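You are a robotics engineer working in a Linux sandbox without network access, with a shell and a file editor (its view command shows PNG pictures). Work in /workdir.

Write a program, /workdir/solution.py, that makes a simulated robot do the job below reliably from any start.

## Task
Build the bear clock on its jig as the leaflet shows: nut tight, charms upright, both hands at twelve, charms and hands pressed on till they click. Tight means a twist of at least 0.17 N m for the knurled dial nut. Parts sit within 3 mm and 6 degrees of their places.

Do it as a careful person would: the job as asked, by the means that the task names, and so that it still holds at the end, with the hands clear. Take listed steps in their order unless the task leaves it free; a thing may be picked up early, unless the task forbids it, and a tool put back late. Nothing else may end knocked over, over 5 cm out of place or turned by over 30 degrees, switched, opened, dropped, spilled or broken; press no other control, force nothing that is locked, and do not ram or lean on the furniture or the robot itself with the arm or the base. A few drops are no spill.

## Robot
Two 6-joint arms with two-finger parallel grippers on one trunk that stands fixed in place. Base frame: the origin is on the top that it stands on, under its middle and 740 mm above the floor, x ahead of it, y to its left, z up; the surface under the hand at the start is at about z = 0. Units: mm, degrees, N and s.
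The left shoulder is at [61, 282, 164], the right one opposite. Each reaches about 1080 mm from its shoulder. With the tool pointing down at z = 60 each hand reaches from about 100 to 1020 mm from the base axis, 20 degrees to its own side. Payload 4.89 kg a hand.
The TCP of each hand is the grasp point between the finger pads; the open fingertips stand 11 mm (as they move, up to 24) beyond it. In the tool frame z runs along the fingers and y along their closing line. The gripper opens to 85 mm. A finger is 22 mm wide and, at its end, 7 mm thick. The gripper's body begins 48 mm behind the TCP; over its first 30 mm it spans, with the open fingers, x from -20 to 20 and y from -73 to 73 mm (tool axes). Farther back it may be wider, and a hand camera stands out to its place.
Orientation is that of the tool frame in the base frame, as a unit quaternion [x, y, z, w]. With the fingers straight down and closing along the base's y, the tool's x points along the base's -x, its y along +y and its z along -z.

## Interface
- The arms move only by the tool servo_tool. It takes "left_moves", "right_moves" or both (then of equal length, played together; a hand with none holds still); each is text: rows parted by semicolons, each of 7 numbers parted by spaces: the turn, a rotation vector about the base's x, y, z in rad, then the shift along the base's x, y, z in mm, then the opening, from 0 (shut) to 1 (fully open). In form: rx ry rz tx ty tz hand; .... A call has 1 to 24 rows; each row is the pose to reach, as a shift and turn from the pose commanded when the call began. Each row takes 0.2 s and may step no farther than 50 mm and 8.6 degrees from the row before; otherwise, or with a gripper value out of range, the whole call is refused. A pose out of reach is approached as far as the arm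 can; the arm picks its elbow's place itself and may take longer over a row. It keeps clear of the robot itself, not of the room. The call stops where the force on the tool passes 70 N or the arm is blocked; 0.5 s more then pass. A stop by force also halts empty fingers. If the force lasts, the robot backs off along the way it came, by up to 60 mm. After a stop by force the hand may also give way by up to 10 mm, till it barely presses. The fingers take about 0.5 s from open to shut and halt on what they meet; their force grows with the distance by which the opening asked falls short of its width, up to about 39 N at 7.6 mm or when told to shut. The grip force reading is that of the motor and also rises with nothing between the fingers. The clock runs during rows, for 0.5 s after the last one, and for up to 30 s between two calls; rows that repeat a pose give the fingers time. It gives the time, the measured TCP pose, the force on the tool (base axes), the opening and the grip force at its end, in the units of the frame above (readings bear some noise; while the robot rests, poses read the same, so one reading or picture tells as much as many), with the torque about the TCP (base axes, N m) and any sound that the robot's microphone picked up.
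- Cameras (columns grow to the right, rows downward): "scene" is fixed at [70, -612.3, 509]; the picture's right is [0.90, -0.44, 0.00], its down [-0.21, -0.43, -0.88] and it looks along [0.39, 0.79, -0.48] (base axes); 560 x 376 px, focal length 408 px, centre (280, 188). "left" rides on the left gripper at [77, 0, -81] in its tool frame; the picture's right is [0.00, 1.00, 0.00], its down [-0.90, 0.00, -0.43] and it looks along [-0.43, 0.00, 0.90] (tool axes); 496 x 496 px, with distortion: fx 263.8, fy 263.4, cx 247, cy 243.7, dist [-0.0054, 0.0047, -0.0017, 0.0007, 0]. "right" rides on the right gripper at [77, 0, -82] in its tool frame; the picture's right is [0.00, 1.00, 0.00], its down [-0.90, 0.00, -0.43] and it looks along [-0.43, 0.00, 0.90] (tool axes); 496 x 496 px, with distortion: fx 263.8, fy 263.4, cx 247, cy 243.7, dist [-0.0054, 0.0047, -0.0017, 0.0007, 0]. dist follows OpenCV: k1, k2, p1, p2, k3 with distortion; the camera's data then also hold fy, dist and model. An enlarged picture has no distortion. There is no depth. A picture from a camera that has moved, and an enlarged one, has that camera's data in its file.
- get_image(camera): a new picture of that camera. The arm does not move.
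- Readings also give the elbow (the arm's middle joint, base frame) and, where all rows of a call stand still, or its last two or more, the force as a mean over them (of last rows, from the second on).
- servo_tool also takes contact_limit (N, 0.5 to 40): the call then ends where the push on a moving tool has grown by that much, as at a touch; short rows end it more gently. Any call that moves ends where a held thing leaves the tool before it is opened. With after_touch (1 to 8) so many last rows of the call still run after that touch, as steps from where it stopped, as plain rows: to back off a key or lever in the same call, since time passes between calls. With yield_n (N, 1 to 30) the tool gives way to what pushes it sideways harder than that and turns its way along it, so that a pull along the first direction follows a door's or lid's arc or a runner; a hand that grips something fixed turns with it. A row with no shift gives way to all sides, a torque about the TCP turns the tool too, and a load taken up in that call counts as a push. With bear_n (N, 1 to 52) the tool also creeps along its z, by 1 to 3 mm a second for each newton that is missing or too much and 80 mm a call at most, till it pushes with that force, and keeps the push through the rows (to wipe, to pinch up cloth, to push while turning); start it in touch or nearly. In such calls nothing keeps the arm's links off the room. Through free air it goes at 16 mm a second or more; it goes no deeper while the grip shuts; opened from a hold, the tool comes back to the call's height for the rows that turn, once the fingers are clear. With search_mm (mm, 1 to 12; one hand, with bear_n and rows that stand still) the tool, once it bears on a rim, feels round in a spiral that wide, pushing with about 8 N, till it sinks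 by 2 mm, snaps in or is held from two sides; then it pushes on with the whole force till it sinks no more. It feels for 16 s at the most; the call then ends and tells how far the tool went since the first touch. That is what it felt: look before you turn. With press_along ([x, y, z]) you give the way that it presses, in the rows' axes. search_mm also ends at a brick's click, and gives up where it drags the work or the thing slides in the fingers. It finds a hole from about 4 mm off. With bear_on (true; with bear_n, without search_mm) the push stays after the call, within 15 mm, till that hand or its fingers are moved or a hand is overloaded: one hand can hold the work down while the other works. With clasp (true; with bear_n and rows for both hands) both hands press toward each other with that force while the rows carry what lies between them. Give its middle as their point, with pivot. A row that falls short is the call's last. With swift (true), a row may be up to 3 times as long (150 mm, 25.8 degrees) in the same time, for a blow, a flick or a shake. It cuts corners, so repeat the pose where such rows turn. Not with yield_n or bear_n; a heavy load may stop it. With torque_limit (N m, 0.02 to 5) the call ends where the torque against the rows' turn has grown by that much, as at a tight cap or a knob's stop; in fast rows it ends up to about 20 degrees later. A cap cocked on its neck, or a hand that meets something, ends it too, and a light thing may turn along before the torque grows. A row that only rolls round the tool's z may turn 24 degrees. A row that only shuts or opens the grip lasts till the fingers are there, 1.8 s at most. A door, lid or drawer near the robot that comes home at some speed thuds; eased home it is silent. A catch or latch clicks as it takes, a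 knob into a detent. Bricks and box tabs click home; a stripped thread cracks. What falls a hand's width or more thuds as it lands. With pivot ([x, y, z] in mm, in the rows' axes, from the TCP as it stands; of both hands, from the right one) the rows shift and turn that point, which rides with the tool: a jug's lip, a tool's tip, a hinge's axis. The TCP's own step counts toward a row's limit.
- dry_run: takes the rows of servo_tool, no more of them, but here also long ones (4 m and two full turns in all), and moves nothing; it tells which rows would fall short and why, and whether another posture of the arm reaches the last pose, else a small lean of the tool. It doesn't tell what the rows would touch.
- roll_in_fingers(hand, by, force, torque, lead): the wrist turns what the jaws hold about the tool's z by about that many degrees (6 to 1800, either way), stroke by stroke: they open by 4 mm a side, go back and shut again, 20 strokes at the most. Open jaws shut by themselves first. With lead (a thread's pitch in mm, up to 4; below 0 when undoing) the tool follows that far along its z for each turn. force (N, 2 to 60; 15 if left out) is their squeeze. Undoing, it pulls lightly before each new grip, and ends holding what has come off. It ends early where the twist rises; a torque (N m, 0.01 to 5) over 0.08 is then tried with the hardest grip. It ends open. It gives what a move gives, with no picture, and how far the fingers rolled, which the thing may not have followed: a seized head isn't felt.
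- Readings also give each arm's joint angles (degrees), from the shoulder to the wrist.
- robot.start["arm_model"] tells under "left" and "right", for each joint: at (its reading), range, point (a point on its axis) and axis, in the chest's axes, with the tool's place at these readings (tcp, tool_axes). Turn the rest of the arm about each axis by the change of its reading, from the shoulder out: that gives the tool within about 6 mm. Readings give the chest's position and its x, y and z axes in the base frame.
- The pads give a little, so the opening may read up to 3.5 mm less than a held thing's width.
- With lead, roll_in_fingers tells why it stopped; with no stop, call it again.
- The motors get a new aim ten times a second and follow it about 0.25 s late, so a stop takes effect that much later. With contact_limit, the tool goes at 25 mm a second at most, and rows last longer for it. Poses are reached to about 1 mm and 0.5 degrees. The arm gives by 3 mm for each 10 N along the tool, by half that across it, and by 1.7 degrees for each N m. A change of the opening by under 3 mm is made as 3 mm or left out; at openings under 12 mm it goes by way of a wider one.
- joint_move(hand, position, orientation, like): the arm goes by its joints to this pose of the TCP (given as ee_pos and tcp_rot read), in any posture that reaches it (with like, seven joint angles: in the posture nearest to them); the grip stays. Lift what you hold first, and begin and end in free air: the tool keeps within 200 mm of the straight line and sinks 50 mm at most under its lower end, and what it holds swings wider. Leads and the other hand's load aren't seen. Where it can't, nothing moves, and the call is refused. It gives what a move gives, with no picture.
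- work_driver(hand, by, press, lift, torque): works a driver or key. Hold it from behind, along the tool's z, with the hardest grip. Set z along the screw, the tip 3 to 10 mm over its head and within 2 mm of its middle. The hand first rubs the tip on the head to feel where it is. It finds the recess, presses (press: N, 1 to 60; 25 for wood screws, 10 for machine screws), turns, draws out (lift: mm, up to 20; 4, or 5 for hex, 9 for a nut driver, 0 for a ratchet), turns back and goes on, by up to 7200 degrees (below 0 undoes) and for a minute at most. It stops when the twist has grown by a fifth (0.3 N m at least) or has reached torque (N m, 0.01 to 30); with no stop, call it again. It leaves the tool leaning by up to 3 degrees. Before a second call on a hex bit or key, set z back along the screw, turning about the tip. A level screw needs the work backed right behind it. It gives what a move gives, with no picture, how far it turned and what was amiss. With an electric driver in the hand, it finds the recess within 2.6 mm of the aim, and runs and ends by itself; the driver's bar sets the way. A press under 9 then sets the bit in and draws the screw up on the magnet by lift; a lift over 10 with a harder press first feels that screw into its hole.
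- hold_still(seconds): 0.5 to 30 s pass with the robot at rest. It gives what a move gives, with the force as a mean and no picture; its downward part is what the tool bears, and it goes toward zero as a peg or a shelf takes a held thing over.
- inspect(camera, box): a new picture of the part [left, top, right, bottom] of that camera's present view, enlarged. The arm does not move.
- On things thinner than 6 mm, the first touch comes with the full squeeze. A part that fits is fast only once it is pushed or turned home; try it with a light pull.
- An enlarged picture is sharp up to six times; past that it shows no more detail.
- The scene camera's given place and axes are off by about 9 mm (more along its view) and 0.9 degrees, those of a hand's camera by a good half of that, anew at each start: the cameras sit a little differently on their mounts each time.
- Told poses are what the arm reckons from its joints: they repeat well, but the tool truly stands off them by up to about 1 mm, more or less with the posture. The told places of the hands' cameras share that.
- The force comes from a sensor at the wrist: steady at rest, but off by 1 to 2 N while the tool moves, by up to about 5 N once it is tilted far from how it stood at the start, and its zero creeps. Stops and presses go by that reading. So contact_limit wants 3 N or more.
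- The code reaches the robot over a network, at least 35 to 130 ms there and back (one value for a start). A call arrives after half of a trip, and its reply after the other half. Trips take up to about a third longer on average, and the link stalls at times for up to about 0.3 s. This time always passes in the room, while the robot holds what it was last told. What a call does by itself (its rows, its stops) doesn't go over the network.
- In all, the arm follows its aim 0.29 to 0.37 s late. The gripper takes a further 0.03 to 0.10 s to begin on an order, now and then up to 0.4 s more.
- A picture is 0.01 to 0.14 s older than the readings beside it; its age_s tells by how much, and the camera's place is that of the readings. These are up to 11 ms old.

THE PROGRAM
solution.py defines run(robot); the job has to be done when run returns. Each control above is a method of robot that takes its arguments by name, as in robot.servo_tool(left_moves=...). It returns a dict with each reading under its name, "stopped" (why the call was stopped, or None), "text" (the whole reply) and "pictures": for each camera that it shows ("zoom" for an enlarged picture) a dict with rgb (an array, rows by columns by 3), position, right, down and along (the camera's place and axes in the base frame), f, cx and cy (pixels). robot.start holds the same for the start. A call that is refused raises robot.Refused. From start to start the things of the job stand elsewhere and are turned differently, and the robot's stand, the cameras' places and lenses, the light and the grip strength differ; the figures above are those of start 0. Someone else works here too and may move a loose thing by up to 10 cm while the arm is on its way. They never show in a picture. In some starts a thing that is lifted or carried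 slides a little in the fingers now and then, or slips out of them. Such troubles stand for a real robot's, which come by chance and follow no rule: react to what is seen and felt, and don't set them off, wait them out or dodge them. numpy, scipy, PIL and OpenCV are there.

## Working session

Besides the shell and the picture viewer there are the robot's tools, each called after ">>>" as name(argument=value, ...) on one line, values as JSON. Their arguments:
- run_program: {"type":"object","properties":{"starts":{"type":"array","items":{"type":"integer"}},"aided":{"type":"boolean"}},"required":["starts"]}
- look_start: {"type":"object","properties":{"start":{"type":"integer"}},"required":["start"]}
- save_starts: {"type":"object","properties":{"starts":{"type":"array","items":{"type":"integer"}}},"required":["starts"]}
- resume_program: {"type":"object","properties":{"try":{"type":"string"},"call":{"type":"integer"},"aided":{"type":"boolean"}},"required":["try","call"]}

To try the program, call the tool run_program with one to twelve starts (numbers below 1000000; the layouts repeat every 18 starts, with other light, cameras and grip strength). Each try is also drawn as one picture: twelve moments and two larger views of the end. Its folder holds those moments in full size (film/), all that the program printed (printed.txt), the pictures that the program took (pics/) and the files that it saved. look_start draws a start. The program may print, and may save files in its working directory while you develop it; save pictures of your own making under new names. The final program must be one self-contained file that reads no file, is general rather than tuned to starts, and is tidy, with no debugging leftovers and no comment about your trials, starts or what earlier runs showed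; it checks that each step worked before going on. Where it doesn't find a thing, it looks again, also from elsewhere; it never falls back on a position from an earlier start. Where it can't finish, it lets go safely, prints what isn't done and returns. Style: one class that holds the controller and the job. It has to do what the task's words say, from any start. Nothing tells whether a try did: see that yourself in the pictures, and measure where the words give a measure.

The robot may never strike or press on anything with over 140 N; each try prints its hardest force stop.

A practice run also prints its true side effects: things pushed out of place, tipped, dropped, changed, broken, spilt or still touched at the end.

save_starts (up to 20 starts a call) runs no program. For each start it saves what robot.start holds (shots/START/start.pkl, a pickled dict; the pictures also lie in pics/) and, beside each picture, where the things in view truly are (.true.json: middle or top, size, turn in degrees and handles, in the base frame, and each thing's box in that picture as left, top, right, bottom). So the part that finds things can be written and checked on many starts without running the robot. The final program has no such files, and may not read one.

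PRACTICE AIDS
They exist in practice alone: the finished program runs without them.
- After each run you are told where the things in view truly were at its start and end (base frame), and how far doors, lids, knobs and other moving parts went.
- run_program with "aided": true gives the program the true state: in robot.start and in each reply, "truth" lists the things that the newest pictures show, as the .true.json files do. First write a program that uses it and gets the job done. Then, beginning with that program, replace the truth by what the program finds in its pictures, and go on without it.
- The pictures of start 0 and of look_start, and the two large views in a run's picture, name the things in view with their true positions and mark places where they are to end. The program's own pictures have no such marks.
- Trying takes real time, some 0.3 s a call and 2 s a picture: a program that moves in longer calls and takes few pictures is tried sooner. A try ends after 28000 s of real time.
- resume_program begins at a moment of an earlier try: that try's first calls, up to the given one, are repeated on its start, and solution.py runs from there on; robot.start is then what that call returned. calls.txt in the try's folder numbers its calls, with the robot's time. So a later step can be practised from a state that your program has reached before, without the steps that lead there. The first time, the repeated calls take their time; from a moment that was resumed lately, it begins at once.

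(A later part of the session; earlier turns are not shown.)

```bash
cd /workdir && sed -n 531,1050p solution.py
```

```text
def robot_mask(picture):
    """1 where the picture may show the robot itself."""
    mask = np.zeros((PICTURE, PICTURE), np.uint8)
    pad, tip = picture.opening / 2, fingertip(picture.opening)
    for side in (1, -1):
        corners = [(x, side * y, z) for x in (-11.5, 11.5) for y in (pad - 0.3, pad + 8) for z in (tip + 0.5, tip - 40)]
        paint(mask, cv2.convexHull(project(picture, apply(picture.tool, corners)).astype(np.float32))[:, 0])
    hand = gripper_spheres(picture.opening)[:-3]
    spheres = [np.c_[apply(picture.tool, hand[:, :3]), hand[:, 3]][hand[:, 3] > 5], STANDING]
    spheres += [np.c_[arm_at(name, joints)[1][0], LINKS[:, 5] + 3][:WRIST_ON]
                for name, joints in picture.joints.items()]
    for *centre, radius in np.vstack(spheres):
        line = np.array(centre) - picture.camera[:3, 3]
        if line @ picture.camera[:3, 2] > 1.2 * radius:
            across = unit(np.cross(line, picture.camera[:3, 0]))
            paint(mask, project(picture, centre + ring(1.04 * radius, 16) @ [across, unit(np.cross(line, across))]))
    return mask


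# ---------------------------------------------------------------------------- finding large things

CELL = 4.0


def pale_wood(picture, least=0.05, full=0.12):
    red, yellow, _ = np.moveaxis(picture.colours, 2, 0)
    return ramp(yellow - red, least, full) * ramp(red, -0.35, -0.25)


def board_wood(picture):
    return pale_wood(picture, 0.025, 0.065)


def dark_wood(picture):
    red, yellow, bright = np.moveaxis(picture.colours, 2, 0)
    return ramp(red + yellow, 0.06, 0.18) * ramp(yellow - red, 0.14, 0.09) * ramp(bright, -0.7, -0.4)


def paper(picture):
    red, _, bright = np.moveaxis(picture.colours, 2, 0)
    return ramp(red, -0.07, -0.13) * ramp(red, -0.45, -0.35) * ramp(bright, 0.0, 0.2)


def match_plan(pictures, colour, plan, height, yaws, avoid=()):
    """Where a plan fits best on the pictures as seen from above: (agreement up to 1, pose)."""
    xs, ys = np.arange(-60, 860, CELL), np.arange(-1100, 1400, CELL)
    cells = np.stack([*np.meshgrid(xs, ys), np.full((len(ys), len(xs)), height)], 2)
    total, weight = np.zeros((2, len(ys), len(xs)), np.float32)
    for picture in pictures:
        pixels, free = project(picture, cells), 1 - picture.robot.astype(np.float32)
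        total += sample(cv2.blur((2 * colour(picture) - 1).astype(np.float32) * free, (3, 3)), pixels)
        weight += sample(free, pixels)
    mosaic = total / np.maximum(weight, 1)
    allowed = np.ones(mosaic.shape, np.float32)
    for pose, radius in avoid:
        allowed[np.linalg.norm(cells[..., :2] - pose[:2, 3], axis=2) < radius] = 0
    half = int(np.linalg.norm(np.vstack([outline for outline, _ in plan]), axis=1).max() / CELL) + 1
    best = 0.0, np.eye(4)
    for yaw in yaws:
        template = np.zeros((2 * half + 1, 2 * half + 1), np.float32)
        for outline, value in plan:
            paint(template, outline @ turn("z", yaw)[:2, :2].T / CELL + half, value)
        template /= 2 * np.where(template > 0, (template > 0).sum(), (template < 0).sum())
        scores = cv2.filter2D(mosaic, -1, template, borderType=cv2.BORDER_CONSTANT) * allowed
        _, score, _, (across, down) = cv2.minMaxLoc(scores)
        if score > best[0]:
            best = score, planar(xs[across], ys[down], 0, yaw)
    return best


# ---------------------------------------------------------------------------- fitting poses

FLAT, FREE = [0, 1, 5], [0, 1, 2, 3, 4, 5]


def find_edges(picture, field, edges, pose, camera, reach):
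    """Looks across each projected edge point for the nearest strong step in the field.

    In a field of one channel only a step from inside to outside counts. Returns the points in
    view, the pixel found for each, the edge's normal there, and whether there was a step.
    """
    pixels = project(picture, apply(pose, edges[:, :3]), camera)
    tangents = unit(project(picture, apply(pose, edges[:, :3] + 0.1 * edges[:, 3:]), camera) - pixels)
    normals = tangents[:, ::-1] * [-1, 1]
    steps = np.arange(-int(reach) - 3, int(reach) + 4.0)
    lines = pixels[:, None] + steps[:, None] * normals[:, None]
    profile = sum(sample(field, lines + offset * tangents[:, None]) for offset in (-1.5, 0, 1.5)) / 3
    slope = profile[:, :-2] - profile[:, 2:]
    if field.ndim == 3:
        slope = np.linalg.norm(slope, axis=2) / np.clip(0.4 * profile.mean((1, 2)), 22, 50)[:, None]
    steps = steps[1:-1]
    peak = np.argmax((slope * np.exp(-0.5 * (steps / reach) ** 2))[:, 1:-1], 1) + 1
    before, at, after = (slope[np.arange(len(peak)), peak + k] for k in (-1, 0, 1))
    found = (at >= np.maximum(before, after)) & (at > 0.12)
    offsets = steps[peak] + found * 0.5 * (before - after) / np.minimum(before - 2 * at + after, -1e-6)
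    free = sample(picture.robot, lines[:, [len(steps) // 2 - 2, len(steps) // 2 + 4]], 1).max(1) == 0
    return edges[free, :3], (pixels + normals * offsets[:, None])[free], normals[free], found[free]


def fit_pose(pictures, pose, evidence, reaches, free=FREE, calibrate=False, slack=None):
    """Moves a model till its edges lie on those in the pictures.

    evidence(picture, pose) gives the field to search and the model's edges; reaches are the search
    widths (mm), round by round; free names the freedoms, in the model's frame, and slack how far
    they are expected to be off. With calibrate, the camera's error is fitted too. Of several
    pictures each may shift a little, as the arm does not quite stand where it reckons.
    Returns the pose, the share of the edge points that agree, and the camera's error.
    """
    change = np.zeros(12 + 2 * len(pictures))
    free = list(free) + list(range(6, 12)) * calibrate + list(range(12, len(change))) * (len(pictures) > 1)
    stiffness = np.r_[np.full(6, 1e3) if slack is None else slack, [10] * 3, [1] * 3,
                      np.full(2 * len(pictures), 0.25)][free] ** -2.0

    def camera_of(index):
        return pictures[index].camera @ twist(change[6:12]) @ shift(*change[12 + 2 * index:14 + 2 * index])

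    def misses(index, grain, points, pixels, normals):
        """How far points miss their edges, and how that changes with each freedom."""
        picture, model, camera = pictures[index], pose @ twist(change[:6]), camera_of(index)
        seen = apply(inverse(camera) @ model, points)
        flat = seen[:, :2] / seen[:, 2:]
        pull = np.c_[normals, -(normals * flat).sum(1)] * picture.focal / seen[:, 2:]
        push = pull @ camera[:3, :3].T @ model[:3, :3]
        slopes = np.zeros((len(points), len(change)))
        slopes[:, :12] = np.c_[push, np.radians(np.cross(points, push)), -pull, -np.radians(np.cross(seen, pull))]
        slopes[:, 12 + 2 * index:14 + 2 * index] = -pull[:, :2]
        return np.c_[slopes[:, free], ((flat * picture.focal + picture.centre - pixels) * normals).sum(1)] / grain

    agreement = 0.0
    for reach in reaches:
        now, matches, count = pose @ twist(change[:6]), [], 0
        for index, picture in enumerate(pictures):
            scale = picture.focal / np.linalg.norm(now[:3, 3] - picture.camera[:3, 3])
            field, edges = evidence(picture, now)
            if len(edges):
                *match, found = find_edges(picture, field, edges, now, camera_of(index), max(2.0, reach * scale))
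                matches.append((index, max(1.0, 0.3 * scale), *(part[found] for part in match)))
                count += len(found)
        if sum(len(match[2]) for match in matches) < 12:
            return pose, 0.0, np.eye(4)
        for softness in (2.0, 1.4, 1.0, 1.0, 1.0):
            table = np.vstack([misses(*match) for match in matches])
            slopes, miss = table[:, :-1], table[:, -1]
            weighted = slopes.T / (1 + (miss / (softness * max(0.5, reach / 2))) ** 2)
            change[free] -= np.linalg.solve(weighted @ slopes + np.diag(stiffness),
                                            weighted @ miss + stiffness * change[free])
        agreement = (np.abs(miss) < 1.2).sum() / count
    return pose @ twist(change[:6]), agreement, twist(change[6:12])


def printed(edges):
    """Evidence for a model whose edges show as any change of colour."""
    return lambda picture, pose: (picture.smooth, edges)


def best_quarter(pictures, pose, edges):
    """Of the four quarter turns of a square thing, the one in which the telling edges show best."""
    turned = [pose @ turn("z", 90 * quarter) for quarter in range(4)]
    return max(turned, key=lambda one: fit_pose(pictures, one, printed(edges), [1], FLAT, slack=[0.05] * 6)[1])


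def lean_dial(pictures, pose):
    """Shifts and tilts a rough pose of the dial, by narrowing random trials, till its spots have their colours."""
    random, best = np.random.default_rng(0), np.zeros((1, 6))
    points = np.vstack([spots for spots, _ in DIAL_SPOTS])
    weights = np.concatenate([np.full(len(spots), sign / len(spots)) for spots, sign in DIAL_SPOTS])
    fields = [cv2.blur((2 * pale_wood(picture) - 1).astype(np.float32) * (1 - picture.robot), (5, 5))
              for picture in pictures]
    for spread in 0.7 ** np.arange(9):
        changes = random.choice(best, 900) + spread * random.normal(0, [10, 10, 25, 20, 20, 16], (900, 6))
        placed = apply_each(np.array([pose @ twist(change) for change in changes]), points)
        scores = sum(sample(field, project(picture, placed)) @ weights for picture, field in zip(pictures, fields))
        best = changes[np.argsort(-scores)[:20]]
    return pose @ twist(best[0])


def search(pictures, colour, plan, edges, height, yaws, avoid=(), loose=False, calibrate=False):
    """Tries the likeliest places of a large thing against its edges: (merit up to 2, pose).

    All stand flat on the table but the dial, which is loose.
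    """
    avoid, best = list(avoid), (0.0, np.eye(4))
    for _ in range(3):
        score, pose = match_plan(pictures, colour, plan, height, yaws, avoid)
        avoid.append((pose, 120))
        pose = lean_dial(pictures, shift(z=height) @ pose) if loose else pose
        pose, agreement, _ = fit_pose(pictures, pose, printed(edges), [14, 9, 6, 4, 3, 2][loose:],
                                      FREE if loose else FLAT, calibrate)
        shown = sum(sample(1 - picture.robot, project(picture, apply(pose, edges[:, :3]))) for picture in pictures)
        if np.mean(shown > 0) > 0.55 and agreement > (0.5 if loose else 0.35) and score + agreement > best[0]:
            best = score + agreement, pose
        if best[0] > 1.25:
            break
    return best


# ---------------------------------------------------------------------------- finding small parts

def membership(picture, kind):
    """How far each pixel has the colour of a kind of part, or, for "other", of anything but wood."""
    red, yellow, bright = np.moveaxis(picture.colours, 2, 0)
    brown = ramp(red - 0.5 * yellow, 0.06, 0.15) * ramp(bright, -1.7, -1.2)
    shaded_brass = ramp(yellow - 1.2 * np.abs(red), 0.25, 0.4)
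    shaded_pink = ramp(red - 2 * yellow, 0.35, 0.6) * ramp(red, 0.9, 0.7) * ramp(red, 0.1, 0.2)
    red, yellow = np.exp(red + 0.2) - 1, 1 - np.exp(-yellow - 0.25)
    brass = np.maximum(ramp(yellow - 0.9 * red, 0.22, 0.32), shaded_brass)
    grey = ramp(np.hypot(red, yellow), 0.19, 0.09)
    return {"bear": lambda: brown * ramp(yellow - 0.15 * red, 0.0, 0.04),
            "heart": lambda: np.maximum(ramp(red, 0.08, 0.2) * ramp(-yellow - 0.1 * red, -0.04, 0.04), shaded_pink),
            "star": lambda: ramp(-red, 0.0, 0.1) * ramp(-yellow, 0.0, 0.12),
            "nut": lambda: brass,
            "minute hand": lambda: ramp(red, 0.3, 0.55) * ramp(np.abs(yellow / np.maximum(red, 0.1)), 0.2, 0.1),
            "hour hand": lambda: grey * ramp(bright, 0.35, 0.15),
            "movement": lambda: np.maximum(grey, brass),
            "other": lambda: np.max([brown, brass, grey, ramp(-red, 0.0, 0.1)], 0)}[kind]().astype(np.float32)


def blobs(picture, kind, depth):
    """Outlines (pixels) of the patches of a kind's colour, for things about depth mm from the camera."""
    grain = picture.focal / depth
    soft = cv2.GaussianBlur(membership(picture, kind) * (1 - picture.robot), (0, 0), 0.6 * grain)
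    brush = cv2.getStructuringElement(cv2.MORPH_ELLIPSE, (2 * int(1.2 * grain + 0.5) + 1,) * 2)
    mask = cv2.morphologyEx((soft > 0.5).astype(np.uint8), cv2.MORPH_CLOSE, brush)
    outlines = []
    for outline in cv2.findContours(mask, cv2.RETR_EXTERNAL, cv2.CHAIN_APPROX_NONE)[0]:
        left, top, width, height = cv2.boundingRect(outline)
        if 2.2 * mask[top:top + height, left:left + width].sum() > cv2.contourArea(outline) > 60 * grain ** 2:
            outlines.append(outline[:, 0].astype(np.float32))
    return outlines


def silhouette(picture, layers, pose):
    mask = np.zeros((PICTURE, PICTURE), np.uint8)
    for outline, *heights in layers:
        bottom, top = (project(picture, apply(pose, lifted(outline, z))) for z in heights)
        for face in [bottom, top, *np.stack([bottom, top, np.roll(top, 1, 0), np.roll(bottom, 1, 0)], 1)]:
            paint(mask, face, 255)
    return mask


def contour_edges(picture, shape, pose):
    """The edge points of a shape that form its contour in the picture, each with the outside on its left."""
    pixels = project(picture, apply(pose, shape.edges[:, :3]))
    tangents = unit(project(picture, apply(pose, shape.edges[:, :3] + 0.1 * shape.edges[:, 3:])) - pixels)
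    normals = tangents[:, ::-1] * [-1, 1]
    behind, ahead = sample(silhouette(picture, shape.layers, pose),
                           pixels[:, None] + np.array([[-1.6], [1.6]]) * normals[:, None]).T / 255
    contrast = behind - ahead
    return np.c_[shape.edges[:, :3], shape.edges[:, 3:] * np.sign(contrast)[:, None]][np.abs(contrast) > 0.6]


def fit_part(pictures, kind, pose, slack, axes=np.eye(4), by_colour=False):
    """Fits a part to the edges in the pictures; returns its pose and a merit up to 1.

    slack tells how far it may be off, along and about the axes. by_colour first draws a rough pose
    on to the patch of the part's colour, and counts the colour in the merit.
    """
    model, centring = KINDS[kind], shift(*KINDS[kind].middle)
    centring[:3, :3] = pose[:3, :3].T @ axes[:3, :3]
    back = inverse(centring)

    def centred(edges):
        return np.c_[apply(back, edges[:, :3]), edges[:, 3:] @ centring[:3, :3]]

    def coloured(picture, now):
        if kind not in picture.fields:
            picture.fields[kind] = cv2.GaussianBlur(membership(picture, kind), (0, 0), 1.2)
        return picture.fields[kind], centred(contour_edges(picture, model, now @ back))

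    def sharp(picture, now):
        facing = apply(inverse(now @ back), picture.camera[:3, 3])[2] > model.middle[2]
        edges = [contour_edges(picture, shape, now @ back) for shape in [model] + model.details * int(facing)]
        return picture.smooth, centred(np.vstack(edges + [model.front if facing else model.back]))

    now = pose @ centring
    if by_colour:
        now = fit_pose(pictures, now, coloured, (4, 2.5, 1.5), slack=np.divide(slack, [1, 1, 1, 20, 20, 1]))[0]
    now, merit, _ = fit_pose(pictures, now, sharp, (3.0, 2.0, 1.5, 0.9, 0.6, 0.4)[by_colour:], slack=slack)
    if by_colour:
        shown = np.concatenate([picture.fields[kind][silhouette(picture, model.layers, now @ back) > 0]
                                for picture in pictures])
        merit *= ramp(shown.sum() / max(1, len(shown)), 0.1, 0.45)
    return now @ back, merit


def peg_seen(pictures, kind, pose):
    """How much the pictures speak for (above 0) or against a charm's peg being where the pose has it."""
    model, votes = KINDS[kind], 0.0
    for picture in pictures:
        scale = picture.focal / np.linalg.norm(pose[:3, 3] - picture.camera[:3, 3])
        edges = contour_edges(picture, model.peg, pose)
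        edges = edges[edges[:, 2] < 7]
        if len(edges) and apply(inverse(pose), picture.camera[:3, 3])[2] > model.layers[0][1]:
            body = cv2.dilate(silhouette(picture, model.layers, pose), np.ones((5, 5), np.uint8))
            edges = edges[sample(body, project(picture, apply(pose, edges[:, :3]))) == 0]
        if len(edges):
            points, pixels, normals, found = find_edges(picture, picture.smooth, edges, pose,
                                                        picture.camera, max(2.0, 0.9 * scale))
            misses = ((project(picture, apply(pose, points)) - pixels) * normals).sum(1)
            votes += ((found & (np.abs(misses) < 0.6 * scale)) - 0.42).sum()
    return votes


def attitudes(period):
    """Rotations that cover all ways in which a part can lie."""
    leans = [(0, 1), (15, 6), (31, 12), (46, 16), (68, 16), (90, 20), (115, 14), (140, 10), (165, 4), (180, 1)]
    return Rotation.from_euler("ZXZ", [(bearing, lean, yaw - bearing)
                                       for lean, count in leans[:6 if period == 1 else None]
                                       for bearing in np.arange(count) * 360 / count for yaw in range(0, period, 12)],
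                               degrees=True).as_matrix()


def guess_poses(views, kind, near):
    """Poses of a part with how badly its hull then misses the patches (mm); views are (picture, outline)."""
    directions, reaches = [], []
    for picture, outline in views:
        eye = picture.camera[:3, 3]
        sight = unit(near - eye)
        across = unit(np.cross(sight, picture.camera[:3, 0]))
        lines = rays(picture, outline)
        directions.append(ring(1, 24) @ [across, np.cross(sight, across)])
        patch = eye + lines * ((near - eye) @ sight) / (lines @ sight)[:, None] - near
        reaches.append((patch @ directions[-1].T).max(0))
    directions, model = np.vstack(directions), KINDS[kind]
    turns = attitudes(model.period)
    extents = (model.corners - model.middle).dot(np.einsum("nij,ki->njk", turns, directions)).max(0)
    missing = np.concatenate(reaches) - extents
    offsets = missing @ np.linalg.pinv(directions, 0.05).T
    poses = np.tile(np.eye(4), (len(turns), 1, 1))
    poses[:, :3, :3], poses[:, :3, 3] = turns, near + offsets - turns @ model.middle
    return poses, np.abs(missing - offsets @ directions.T).mean(1)


class ClockBuilder:
    """Controls the two arms and builds the clock."""

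    def __init__(self, robot):
        self.robot = robot
        self.state = robot.start
        self.at_rest, self.heard, self.clicks = True, "", 0
        self.random = np.random.default_rng(0)
        self.opening = {hand: FULL_OPENING for hand in SIDE}
        self.load = {hand: NO_LOAD for hand in SIDE}
        self.trail = {hand: [] for hand in SIDE}
        self.mount, self.lens, self.mount_error, self.overviews, self.tint = {}, {}, {}, {}, {}
        for hand in SIDE:
            shown = robot.start["pictures"][hand]
            self.mount[hand] = inverse(self.tool(hand)) @ camera_pose(shown)
            self.lens[hand] = shown["f"], np.array([shown["cx"], shown["cy"]])
            self.mount_error[hand] = np.eye(4)
            self.overviews[hand] = [shown["rgb"]]
        self.calibrated = set()
        self.room = {"table": [solid(np.eye(4), 3000, 3000, -100, 0)], "mast": MAST, "mounted": [],
                     "clutter": [solid(np.eye(4), 3000, 3000, 0, 28)], "unexplored": unexplored(-3000, 3000),
                     "walls": walls(800, self.tool("right")[1, 3] - 300, self.tool("left")[1, 3] + 300)}
        self.main = self.active = "left"
        self.jig = self.rack = self.dial = None
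        self.block_known = False
        self.hints = {kind: [] for kind in KINDS}
        self.nut_face = np.array([0.0, 0.0, 1.0])
        self.bench, self.mounted, self.failed_grips, self.unconfirmed, self.flaws = [], [], [], [], []

    # ------------------------------------------------------------------------ readings

    def command(self, name, **arguments):
        reply = getattr(self.robot, name)(**arguments)
        if "left_ee_pos" in reply:
            self.state, self.at_rest = reply, name == "hold_still"
        sounds = str(reply.get("heard") or "")
        self.heard += sounds + " "
        self.clicks += sounds.count("snap") - sounds.count("pop")
        return reply

    def tool(self, hand):
        pose = shift(*self.state[hand + "_ee_pos"])
        pose[:3, :3] = Rotation.from_quat(self.state[hand + "_tcp_rot"]).as_matrix()
        return pose

    def joints(self, hand):
        read = np.delete(np.array(self.state[hand + "_joint angles"], float), 2)
        solved = joints_for(hand, self.tool(hand))[0]
        return solved if np.abs(solved - read).max() < 5 else read

    def width(self, hand):
        return self.state[hand + "_gripper_width"]

    # ------------------------------------------------------------------------ keeping clear

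    def obstacles(self, ignore=()):
        """The solids of the room, except the groups named in ignore."""
        return [body for name, group in self.room.items() if name not in ignore for body in group]

    def spheres(self, hand, joints, opening, load):
        tools, links = arm_at(hand, joints)
        local = np.vstack([gripper_spheres(opening), load])
        return np.concatenate([links, apply_each(tools, local[:, :3])], 1), np.r_[LINKS[:, 5], local[:, 3]]

    def clearance(self, hand, joints, bodies, opening=None, load=None, other=PARKED):
        """For each row of joint angles, how far the arm stays from the bodies, itself and the other arm."""
        joints = np.reshape(joints, (-1, 6))
        result = np.full(len(joints), -np.inf)
        out = (UPPER_ARM * np.sin(np.radians(joints[:, 1])) + FOREARM * np.sin(np.radians(joints[:, 1:3].sum(1)))
               + WRIST * np.cos(np.radians(joints[:, 1:3].sum(1) - joints[:, 3])))
        valid = ((joints >= JOINT_LOW) & (joints <= JOINT_HIGH)).all(1) & (out > 60)
        if not valid.any():
            return result
        centres, radii = self.spheres(hand, joints[valid], self.width(hand) if opening is None else opening,
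                                      self.load[hand] if load is None else load)
        gaps = [(distance_to(body, centres[:, WRIST_ON:]) - radii[WRIST_ON:]).min(1) - PEDESTAL_MARGIN
                for body in PEDESTALS]
        gaps += [distance_to(body, centres[:, 0]) - HEEL_RADIUS for body in self.room["mounted"]]
        gaps.append((centres[:, :TOOL_ON, 2] - radii[:TOOL_ON]).min(1) - ARM_FLOOR)
        for body in bodies:
            within = np.inf if body.half[2] > 20 or len(self.load[hand]) > 30 else 260
            near = distance_to(body, centres[:, len(LINKS) - 1]) < within
            gaps.append(np.full(len(centres), np.inf))
            gaps[-1][near] = (distance_to(body, centres[near]) - radii).min(1, initial=np.inf)
        link = np.r_[LINKS[:, 6], np.full(len(radii) - len(LINKS), 4)]
        inner, outer = link <= 1, (link >= 2) & (radii > 7)
        pairs = (np.linalg.norm(centres[:, inner, None] - centres[:, None, outer], axis=3)
                 - radii[inner, None] - radii[outer])
        gaps.append(pairs[:, link[outer] - link[inner, None] >= 2].min(1) - SELF_MARGIN)
        others, other_radii = self.spheres(OTHER[hand], other, self.width(OTHER[hand]), self.load[OTHER[hand]])
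        mine, theirs = radii > 7, other_radii > 7
        pairs = np.linalg.norm(centres[:, mine, None] - others[0, theirs], axis=3)
        gaps.append((pairs - radii[mine, None] - other_radii[theirs]).min((1, 2)) - SELF_MARGIN)
        result[valid] = np.min(gaps, 0)
        return result

    def route(self, hand, goal, ignore=()):
        """Postures from the present one to the goal, with clear joint-space lines between them."""
        start, bodies, other = self.joints(hand), self.obstacles(ignore), self.joints(OTHER[hand])
        ends = self.clearance(hand, [start, goal], bodies, other=other)
        known = {}

        def clear(a, b):
            key = a.tobytes() + b.tobytes()
            if key not in known:
                postures = np.linspace(a, b, 2 * steps_between(hand, a, b, 36, 8) + 1)
                need = np.full(len(postures), 12.0)
                for end, gap in zip((start, goal), ends):
                    need = np.minimum(need, gap - 1 + np.abs(postures - end).max(1) / 2)
                known[key] = (self.clearance(hand, postures, bodies, other=other) >= need).all()
            return known[key]

        def displaced(posture, offset):
            return joints_for(hand, shift(*offset) @ arm_at(hand, posture)[0][0])[0]

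        def detours():
            yield []
            for height in (30, 60, 100, 160, 240):
                over_start, over_goal = displaced(start, (0, 0, height)), displaced(goal, (0, 0, height))
                yield from ([over_goal], [over_start], [over_start, over_goal])
            for attempt in range(400):
                if attempt == 100:
                    yield from (self.trail[hand][:count] for count in range(1, len(self.trail[hand]) + 1))
                shares = self.random.uniform([0, 0.2, 0.75], [0.25, 0.8, 1])[self.random.random(3) < 0.7]
                yield [displaced(start + (goal - start) * share, self.random.normal([0, 0, 50], 40 + attempt / 3))
                       for share in shares]

        for stops in detours():
            path = [start, *stops, goal]
            if (self.clearance(hand, stops, bodies, other=other) > 0).all() and all(map(clear, path, path[1:])):
                return path
        return None

    # ------------------------------------------------------------------------ moving

    def rows(self, hand, poses):
        """Tool poses as the argument of a move."""
        now = self.tool(hand)
        rows = [[*rotation_between(now, pose), *(pose - now)[:3, 3], self.opening[hand] / FULL_OPENING]
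                for pose in poses]
        return {hand + "_moves": ";".join(" ".join("%.5f" % number for number in row) for row in rows)}

    def attainable(self, hand, poses):
        """Asks the robot whether the tool would get to the poses from where it is."""
        reply = self.command("dry_run", **self.rows(hand, poses))
        return "fall short" not in reply["text"]

    def follow(self, hand, poses, **options):
        """Sends tool poses as rows. Returns why the arm stopped early, or None."""
        while poses:
            poses = line_between(self.tool(hand), poses[0], 48, 8.3) + poses[1:]
            sent, poses = poses[:ROWS], poses[ROWS:]
            reply = self.command("servo_tool", **self.rows(hand, sent), **options)
            if reply["stopped"]:
                return reply["stopped"]
            distance, angle = apart(self.tool(hand), sent[-1])
            if distance > 15 or angle > 5:
                return "fell short"
        return None

    def slide(self, hand, goal, step=30.0, rest=0, **options):
        """Moves the tool along a straight line."""
        return self.follow(hand, line_between(self.tool(hand), goal, step, 6) + [goal] * rest, **options)

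    def settle(self, hand, goal, tolerance=0.35):
        """Corrects the tool's pose till it is at the goal or bears on something."""
        for _ in range(4):
            distance, angle = apart(self.tool(hand), goal)
            if (distance < tolerance and angle < 0.4) or np.linalg.norm(self.state[hand + "_ft_force"]) > 12:
                break
            self.slide(hand, goal, rest=1)

    def set_opening(self, hand, opening):
        self.opening[hand] = min(opening, FULL_OPENING)
        self.follow(hand, [self.tool(hand)] * 2)

    def move_joints(self, hand, goal, ignore=(), pace=1.0):
        """Takes a clear way to a posture and tells whether the arm got there."""
        path = self.route(hand, goal, ignore)
        if path is None:
            return False
        poses, self.trail[hand] = [], (path[-2::-1] + self.trail[hand])[:20]
        for a, b in zip(path, path[1:]):
            leg = list(arm_at(hand, np.linspace(a, b, steps_between(hand, a, b, 44 * pace, 7.6 * pace) + 1)[1:])[0])
            poses += leg + leg[-1:]
```

```bash
cd /workdir && sed -n 1051,1440p solution.py
```

```text
        start, stopped = self.tool(hand), self.follow(hand, poses)
        distance, angle = apart(self.tool(hand), poses[-1])
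        if stopped and ("blocked" in stopped or "force" in stopped):
            passed = int(np.argmin([np.dot(apart(self.tool(hand), pose), (1, 6)) for pose in poses]))
            self.follow(hand, [start, *poses][passed::-1][:4])
        return not stopped and distance < 4 and angle < 2

    def park(self, hand):
        if np.abs(self.joints(hand) - PARKED).max() > 3 and not self.move_joints(hand, PARKED):
            self.retreat(hand)
            if not self.move_joints(hand, PARKED):
                raise RuntimeError("the %s arm finds no way out of the work area" % hand)

    def travel(self, hand, goal, ignore=(), pace=1.0):
        """Takes the tool to a pose, with the other arm parked, and tells whether it got there."""
        self.park(OTHER[hand])
        self.active = hand
        return self.move_joints(hand, joints_for(hand, goal)[0], ignore, pace)

    def retreat(self, hand, distance=60.0, ignore=()):
        """Backs the tool off, straight up or along its own axis, whichever keeps it clearer."""
        now, bodies = self.tool(hand), self.obstacles(ignore)
        goals = [shift(z=distance) @ now, now @ shift(z=-distance),
                 shift(z=distance / 2) @ now, now @ shift(z=-distance / 2)]
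        gaps = self.clearance(hand, joints_for(hand, goals), bodies)
        self.slide(hand, goals[np.argmax(np.minimum(gaps, 5))], step=20)

    # ------------------------------------------------------------------------ looking

    def photograph(self, hand, target, span):
        """A picture from the hand's camera, enlarged to a span (mm) round the target."""
        if not self.at_rest:
            self.command("hold_still", seconds=0.5)
        focal, centre = self.lens[hand]
        seen = apply(inverse(self.tool(hand) @ self.mount[hand] @ self.mount_error[hand]), target)
        half = int(np.clip(span / 2 / seen[2] * focal, 42, PICTURE / 2))
        left, top = np.clip(seen[:2] / seen[2] * focal + centre, half, PICTURE - half).astype(int) - half
        box = [int(left), int(top), int(left + 2 * half), int(top + 2 * half)]
        shown = self.command("inspect", camera=hand, box=box)["pictures"]["zoom"]
        picture = Record(hand=hand, rgb=np.asarray(shown["rgb"]), told=camera_pose(shown), focal=shown["f"],
                         centre=np.array([shown["cx"], shown["cy"]]) - 0.5, tool=self.tool(hand),
                         opening=self.width(hand), joints={name: self.joints(name) for name in SIDE}, fields={})
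        if hand not in self.tint or span > 500:
            self.overviews[hand].append(picture.rgb)
            self.tint[hand] = table_tint(self.overviews[hand])
        picture.camera = picture.told @ self.mount_error[hand]
        picture.colours = colours(picture.rgb, self.tint[hand])
        picture.smooth = cv2.GaussianBlur(picture.rgb.astype(np.float32), (0, 0), 0.8)
        picture.robot = robot_mask(picture)
        return picture

    def viewpoints(self, hand, target, distance, span, slant, unlike=()):
        """Clear tool poses that see the target, the best first.

        The line of sight is wanted at the slant from the vertical, and away from the lines of
        the pictures in unlike.
        """
        mount = self.mount[hand] @ self.mount_error[hand]
        above_fingers = min(18.0, np.degrees(span / 2 / distance))
        sight = (mount @ turn("x", above_fingers))[:3, 2]
        level = np.degrees(np.arctan2(-sight[0], sight[2]))
        poses, costs = [], []
        for yaw, lean, stretch in product(range(-180, 180, 20), (-45, -32, -20, -8, 8, 20, 32, 45), (1.0, 1.3, 1.7)):
            pose = turn("z", yaw) @ turn("y", level - lean) @ DOWN
            line = pose[:3, :3] @ sight
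            poses.append(shift(*(target - distance * stretch * line - pose[:3, :3] @ mount[:3, 3])) @ pose)
            angles = [np.degrees(np.arccos(min(1, line @ unit(target - other.camera[:3, 3])))) for other in unlike]
            costs.append(abs(abs(lean) - slant) / 15 + 5 * (stretch - 1) + max(0, 35 - min(angles, default=35)) / 5)
        joints = joints_for(hand, poses)
        effort = np.abs(joints - self.joints(hand)).max(1) / 100 + np.abs(joints[:, 5]) / 200
        bodies = self.obstacles()
        tall = self.obstacles(("unexplored", "clutter", "movement")) + PEDESTALS
        for index in np.argsort(costs + effort)[:np.isfinite(effort).sum()]:
            if self.clearance(hand, joints[index], bodies)[0] < 12:
                continue
            ray = np.linspace(apply(poses[index], mount[:3, 3]), target + [0, 0, 15], 30)[:-2]
            links = np.vstack([arm_at(hand, joints[index])[1][0, :WRIST_ON],
                               arm_at(OTHER[hand], PARKED)[1][0, :WRIST_ON]])
            if (np.linalg.norm(ray[:, None] - links, axis=2).min() > 75
                    and all(distance_to(body, ray).min() > 5 for body in tall)):
                yield poses[index]

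    def look(self, hand, target, distance, span, slant=25, unlike=()):
        """Moves the hand to see the target and returns a picture, or None where it cannot."""
        target = np.array(target, float)
        for _, pose in zip(range(3), self.viewpoints(hand, target, distance, span, slant, unlike)):
            if self.travel(hand, pose):
                return self.photograph(hand, target, span)
        return None

    def look_round(self, hand, target, distance, span, slants):
        """Pictures of the target from several sides."""
        pictures = []
        for slant in slants:
            pictures += filter(None, [self.look(hand, target, distance, span, slant, pictures)])
        return pictures

    # ------------------------------------------------------------------------ the survey

    def find_jig(self):
        """Looks along the bench till the jig is seen; the arm on its side becomes the main one."""
        pictures = []
        middle = self.tool("left")[1, 3] - 140
        for slant, across in product((10, 28), (0, -300, 300, -600, -900)):
            hand = "left" if middle + across > -100 else "right"
            pictures += self.look_round(hand, [330, middle + across, 0], 520, 760, [slant])
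            found = [search(group, board_wood, JIG_PLAN, JIG_EDGES, BOARD_TOP, range(0, 90, 3), calibrate=True)
                     for group in (pictures[-1:], pictures)[:len(pictures)]]
            merit, pose = max(found, key=lambda one: one[0], default=(0, None))
            if merit > 1.1 and hand != ("left" if pose[1, 3] > 0 else "right"):
                hand = OTHER[hand]
                pictures += self.look_round(hand, pose[:3, 3], 520, 760, [slant])
            if merit > 1.1:
                self.room["jig"] = jig_solids(pose)
                pose, close = self.calibrate(hand, pose, JIG_EDGES)
                if pose is not None:
                    self.jig = best_quarter(close, pose, FULL_WALL_EDGES)
                    self.main, self.room["jig"] = hand, jig_solids(self.jig)
                    return
        raise RuntimeError("the jig is nowhere to be seen")

    def calibrate(self, hand, pose, edges):
        """Finds how a hand's camera sits, from several views of one board.

        Returns the board's pose, or None if the views do not agree, and the pictures.
        """
        pictures = self.look_round(hand, pose[:3, 3] + [0, 0, BOARD_TOP], 300, 300, (32, 20, 32, 20, 32))
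        pose, agreement, error = fit_pose(pictures, pose, printed(edges), [12, 12, 8, 5, 3, 2, 1, 1], FLAT, True)
        if agreement < 0.28 or len(pictures) < 3:
            return None, pictures
        self.calibrated.add(hand)
        self.mount_error[hand] = self.mount_error[hand] @ error
        for picture in pictures:
            picture.camera = picture.told @ self.mount_error[hand]
        return pose, pictures

    def overview(self, slant):
        """Pictures that cover the bench round the jig."""
        side, middle = SIDE[self.main], self.jig[1, 3]
        return [picture for x, y in ((180, 220), (490, 220), (490, -80), (490, -380), (180, -380), (180, -80))
                for picture in self.look_round(self.main, [x, middle + side * y, 0], 520, 560, [slant])]

    def find_dial(self, pictures):
        """The pose of the loose dial's face, or None."""
        found = [search(pictures, pale_wood, DIAL_PLAN, DIAL_EDGES, height, range(0, 360, 6), loose=True)
                 for height in (69, 40, 9)]
        merit, pose = max(found, key=lambda one: one[0])
        return pose if merit > 1.0 else None

    def find_block(self, pictures):
        """Looks for the block that is meant to bear the loose dial, when the dial is not on it."""
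        found = [search(pictures, dark_wood, BLOCK_PLAN, BLOCK_EDGES, 60, [yaw], [(self.jig, 130), (self.dial, 60)])
                 for yaw in range(0, 90, 10)]
        merit, pose = max(found, key=lambda one: one[0])
        if merit > 0.7:
            self.block_known, self.room["block"] = True, [solid(pose, 50, 50, 0, 60)]

    def survey(self):
        """Finds the jig and maps what stands round it."""
        self.find_jig()
        side, (x, y) = SIDE[self.main], self.jig[:2, 3]
        self.room["walls"] = walls(x + 495, y - 640, y + 640)
        pictures = self.overview(22)
        score, leaflet = match_plan(pictures, paper, LEAFLET_PLAN, 0, range(-130, -49, 2))
        self.dial = self.find_dial(pictures)
        if self.dial is None:
            pictures += self.overview(8)
            self.dial = self.find_dial(pictures)
        if self.dial is None:
            raise RuntimeError("the dial is nowhere to be seen")
        self.room["dial"] = dial_solids(self.dial)
        self.room["block"] = [column(shift(*self.dial[:2, 3]), 75, 0, self.dial[2, 3] - 9)]
        self.block_known = tilt_of(self.dial) < 5 and self.dial[2, 3] > 60
        if not self.block_known:
            self.find_block(pictures)
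        merit, rack = search(pictures, board_wood, RACK_PLAN, RACK_EDGES, RACK_TOP, range(0, 180, 3),
                             [(self.jig, 150), (self.dial, 130), (shift(x, y - side * 900), 350)])
        if merit > 1.0:
            self.rack, self.room["rack"] = rack, [solid(rack, 112, 84, 0, RACK_TOP)]
        if score > 0.45:
            right, left = sorted((y - side * 650, y + side * 520))
            self.room["leaflet"] = leaflet_solids(leaflet)
            self.room["unexplored"] = unexplored(-3000, right) + unexplored(left, 3000)
        self.bench = pictures
        self.gather_hints(pictures)
        for pose, edges in ((self.jig, JIG_EDGES), (self.rack, RACK_EDGES)):
            if (len(self.calibrated) < 2 and pose is not None
                    and np.linalg.norm(pose[:3, 3] - SHOULDER[OTHER[self.main]]) < 1050):
                self.calibrate(OTHER[self.main], pose, edges)

    # ------------------------------------------------------------------------ finding parts

    def landing(self, picture, pixel, kind):
        """Where a part seen at the pixel would lie, or None if the line of sight meets no place for one."""
        line = on_plane(picture, pixel, np.arange(min(280, picture.camera[2, 3]), -3, -2)[:, None])
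        first = {name: min(np.argmax(np.r_[distance_to(body, line) < 0, True]) for body in group)
                 for name, group in self.room.items() if name not in ("clutter", "unexplored", "movement") and group}
        support = min(first, key=first.get)
        place = line[max(0, first[support] - 6)]
        taken = [((self.dial @ offset)[:3, 3], 19 if name == kind else 10 * (kind not in POINTERS))
                 for name, offset in self.mounted]
        if support == "dial":
            taken += [(spot, 19) for spot in apply(self.dial, lifted(EARS * 1.05, 10))]
        off_bench = PEDESTALS + self.room["unexplored"][::3] * ("leaflet" in self.room)
        if (support in ("leaflet", "mast", "walls") or place[0] < -30
                or any(np.linalg.norm((place - spot)[:2]) < radius for spot, radius in taken)
                or any(distance_to(body, place) < 0 for body in off_bench)):
            return None
        return place

    def sightings(self, picture, kind):
        """The patches in a picture that may be parts of the kind, each with its place."""
        found, model = [], KINDS[kind]
        depth = np.linalg.norm(on_plane(picture, [PICTURE / 2] * 2, 10) - picture.camera[:3, 3])
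        for outline in blobs(picture, kind, depth):
            middle, sides, _ = cv2.minAreaRect(outline)
            place = self.landing(picture, middle, kind)
            if place is not None:
                sight = place - picture.camera[:3, 3]
                scale = sight @ picture.camera[:3, 2] / picture.focal
                area = cv2.contourArea(outline) * scale ** 2 * (unit(sight) @ picture.camera[:3, 2])
                if model.length[0] < max(sides) * scale < model.length[1] and model.area[0] < area < model.area[1]:
                    found.append(Record(place=place, outline=outline))
        return found

    def gather_hints(self, pictures):
        """Notes where parts seem to lie."""
        for picture, kind in product(pictures, self.hints):
            for seen in self.sightings(picture, kind):
                known = [hint for hint in self.hints[kind] if np.linalg.norm((hint.place - seen.place)[:2]) < 25]
                if known:
                    known[0].votes += 1
                else:
                    self.hints[kind].append(Record(place=seen.place, votes=1))
        self.room["movement"] = [column(shift(*hint.place[:2]), 52, 0, 56) for hint in self.hints.get("movement", ())]

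    def forget(self, kind, place):
        self.hints[kind] = [hint for hint in self.hints[kind] if np.linalg.norm((hint.place - place)[:2]) > 25]

    def floating(self, kind, pose):
        """How far a part in this pose is above its support. A peg may stick in a hole of a board."""
        bodies = self.obstacles(IMAGINED + ("leaflet",))
        whole, without_peg = (min(distance_to(body, apply(pose, points)).min() for body in bodies)
                              for points in (KINDS[kind].hull, KINDS[kind].corners))
        boards = [(self.dial, DIAL_HOLES)] + [(self.rack, RACK_HOLES)] * (self.rack is not None)
        at_hole = any(np.linalg.norm(holes[:, :2] - (inverse(board) @ pose)[:2, 3], axis=1).min() < 5
                      for board, holes in boards)
        return min(whole, without_peg - 0.35, key=abs) if tilt_of(pose) < 12 and at_hole else whole

    def unrest(self, kind, pose):
        return max(0.0, abs(self.floating(kind, pose)) - 1.5)

    def recognise(self, kind, pictures, views, near):
        """The pose of the part whose patches the views show, and a merit up to 1."""
        poses, misses = guess_poses(views, kind, near)
        likely = np.argsort(misses + 0.15 * (1 - poses[:, 2, 2]))[:120]
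        likely = likely[np.argsort([misses[index] + 0.06 * self.unrest(kind, poses[index]) for index in likely])]
        upright = np.argsort(misses + 100 * (poses[:, 2, 2] < 0.99))[:4 if KINDS[kind].period > 1 else 1]
        tried, best = [], (None, 0.0)
        for guess in poses[np.r_[upright, likely]]:
            if len(tried) < 16 and best[1] < 0.75 and all(apart(guess, other)[1] > 20 for other in tried):
                pose, merit = fit_part(pictures, kind, guess, (50, 50, 50, 8, 8, 40), by_colour=True)
                if kind in CHARMS:
                    pose = max(pose, pose @ CHARM_FLIP, key=partial(peg_seen, pictures, kind))
                merit -= 0.03 * self.unrest(kind, pose) + 0.1 * (tilt_of(pose) > 110 and kind not in CHARMS)
                tried.append(guess)
                best = max(best, (pose, merit), key=lambda found: found[1])
        if best[1] > 0.3 and tilt_of(best[0]) < 6:
            level = fit_part(pictures, kind, planar(*best[0][:3, 3], yaw_of(best[0])), (3, 3, 3, 0.01, 0.01, 5))
            return level if level[1] > best[1] - 0.08 else best
        return best

    def examine(self, hand, kind, place):
        """Looks closely at a place from up to three sides. Returns the part there, or None, and the number of looks."""
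        pictures, views = [], []
        for slant in (32, 32, 20):
            picture = self.look(hand, place, 160 + KINDS[kind].length[1], 90 + KINDS[kind].length[1], slant, pictures)
            if picture is None:
                break
            pictures.append(picture)
            seen = sorted(self.sightings(picture, kind), key=lambda patch: np.linalg.norm(patch.place - place))
            if seen and np.linalg.norm(seen[0].place - place) < (25 if views else 50):
                views.append((picture, seen[0].outline))
                place = seen[0].place
            if len(pictures) > 1:
                pose, merit = self.recognise(kind, pictures, views, place) if views else (None, 0.0)
                if merit > (0.6 if len(pictures) == 2 else 0.45):
                    if kind == "nut" and pose[:3, 2] @ self.nut_face < 0:
                        pose = pose @ NUT_FLIP
                    if kind == "movement":
                        pose = best_quarter(pictures, pose, HANGER_EDGES)
                    gap = self.floating(kind, pose)
                    return Record(kind=kind, pose=shift(z=-gap * (gap < 2.5)) @ pose, pictures=pictures), len(pictures)
                if merit < 0.2:
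                    break
        if pictures:
            self.gather_hints([self.photograph(hand, place, 480)])
        return None, len(pictures)

    def awkwardness(self, hand, place):
        """A cost for working at a place with a hand: close to its base, far out, or after a change of arms."""
        distance = np.linalg.norm((place - SHOULDER[hand])[..., :2], axis=-1)
        return 5 * ramp(distance, 270, 170) + 4 * ramp(distance, 850, 920) + 1.5 * (hand != self.active)

    def identify(self, kind, hint):
        """The part that a hint points to, or None; the hint is used up."""
        self.forget(kind, hint.place)
        for hand in sorted(self.calibrated, key=lambda hand: self.awkwardness(hand, hint.place)):
            part, looks = self.examine(hand, kind, hint.place)
            if part:
                self.forget(kind, part.pose[:3, 3])
                part.relayed = hint.votes >= RELAYED
            if part or looks > 1:
                return part
        return None

    def locate(self, kind):
        """Finds a loose part of the kind, first any on the clock. Searches the bench again when the hints run out."""
        def promise(hint):
            distance = np.linalg.norm(hint.place - self.jig[:3, 3])
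            return 25 * hint.votes - distance + 1e4 * (distance < 170 and hint.place[2] > DIAL_TOP)

        for slant in (None, 34, 12, 45):
            if slant:
                self.gather_hints(self.overview(slant))
            tried = [np.full(3, np.inf)]
            while True:
                hints = [hint for hint in self.hints[kind] if np.linalg.norm(tried - hint.place, axis=1).min() > 20]
                if not hints:
                    break
                hint = max(hints, key=promise)
                tried.append(hint.place)
                part = self.identify(kind, hint)
                if part:
                    return part
        raise RuntimeError("no loose %s is to be seen" % kind)

    # ------------------------------------------------------------------------ picking up and putting down

    def gripper_gaps(self, tools, opening, bodies):
        """For each tool pose, how far the gripper stays from the bodies."""
        local = gripper_spheres(opening)
        centres = apply_each(tools, local[:, :3])
        near = [body for body in bodies if distance_to(body, tools[:, :3, 3]).min() < 190]
        gaps = [(distance_to(body, centres) - local[:, 3] - 4 * (local[:, 3] > 10)).min(1) for body in near]
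        return np.min(gaps + [np.full(len(tools), 190.0)], 0)

    def reachable(self, hand, tools, opening, bodies, margin=0.7, load=NO_LOAD):
        return self.clearance(hand, joints_for(hand, tools), bodies, opening, load).min() > margin

    def round_part(self, part):
        """The obstacles that count while a loose part is being taken."""
        others = [hint.place for group in self.hints.values() for hint in group]
        return (self.obstacles(["clutter"] + ["movement"] * (part.kind == "movement"))
                + [column(shift(*place), 17, -10, 9) for place in others
                   if 60 < np.linalg.norm(place - part.pose[:3, 3]) < 200])

    def round_seat(self, kind):
        """The obstacles that count while a part is being seated."""
        return self.obstacles(["clutter", "spindle", "movement"] + ["jig"] * (kind == "movement"))

    def can_seat(self, hand, kind, seated, width, margin):
        return (self.reachable(hand, [seated, shift(z=50) @ seated], width + 5, self.round_seat(kind), margin)
                and self.reachable(hand, shift(z=-15) @ seated, width, []))

    def crowd(self, part):
        """Points round a part at which all its pictures show some other thing."""
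        steps = np.arange(-54, 55, 3.0)
        points = apply(part.pose, KINDS[part.kind].middle) + np.array(list(product(steps, steps, (-8, -3, 2, 7))))
        points = points[points[:, 2] > 1]
        for picture in part.pictures:
            own = cv2.dilate(silhouette(picture, KINDS[part.kind].layers, part.pose), np.ones((15, 15), np.uint8)) > 0
            if len(points):
                other = membership(picture, "other") * ~own * (1 - picture.robot)
                points = points[sample(other, project(picture, points)) > 0.6]
        return points

    def grip_costs(self, part, tools, widths):
        """What it costs to take a part with the tool in each pose: for leaning, neighbours and failed grips."""
        costs, crowd = np.degrees(np.arccos(np.clip(-tools[:, 2, 2], -1, 1))) / 25, self.crowd(part)
        for index, (tool, width) in enumerate(zip(tools, widths)):
            x, y, z = apply(inverse(tool), crowd).T
            in_the_way = (np.abs(x) < 13) & (np.abs(y) < (width + PLAY) / 2 + 9) & (z < fingertip(width) + 1)
            costs[index] += min(40, in_the_way.sum()) / 4
        for failed in self.failed_grips:
            near = np.linalg.norm(tools[:, :3, 3] - failed[:3, 3], axis=1) < 25
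            costs += 3 * near * (np.abs(tools[:, :3, 1] @ failed[:3, 1]) > 0.95)
        return costs

    def grip_choices(self, part, seat):
```

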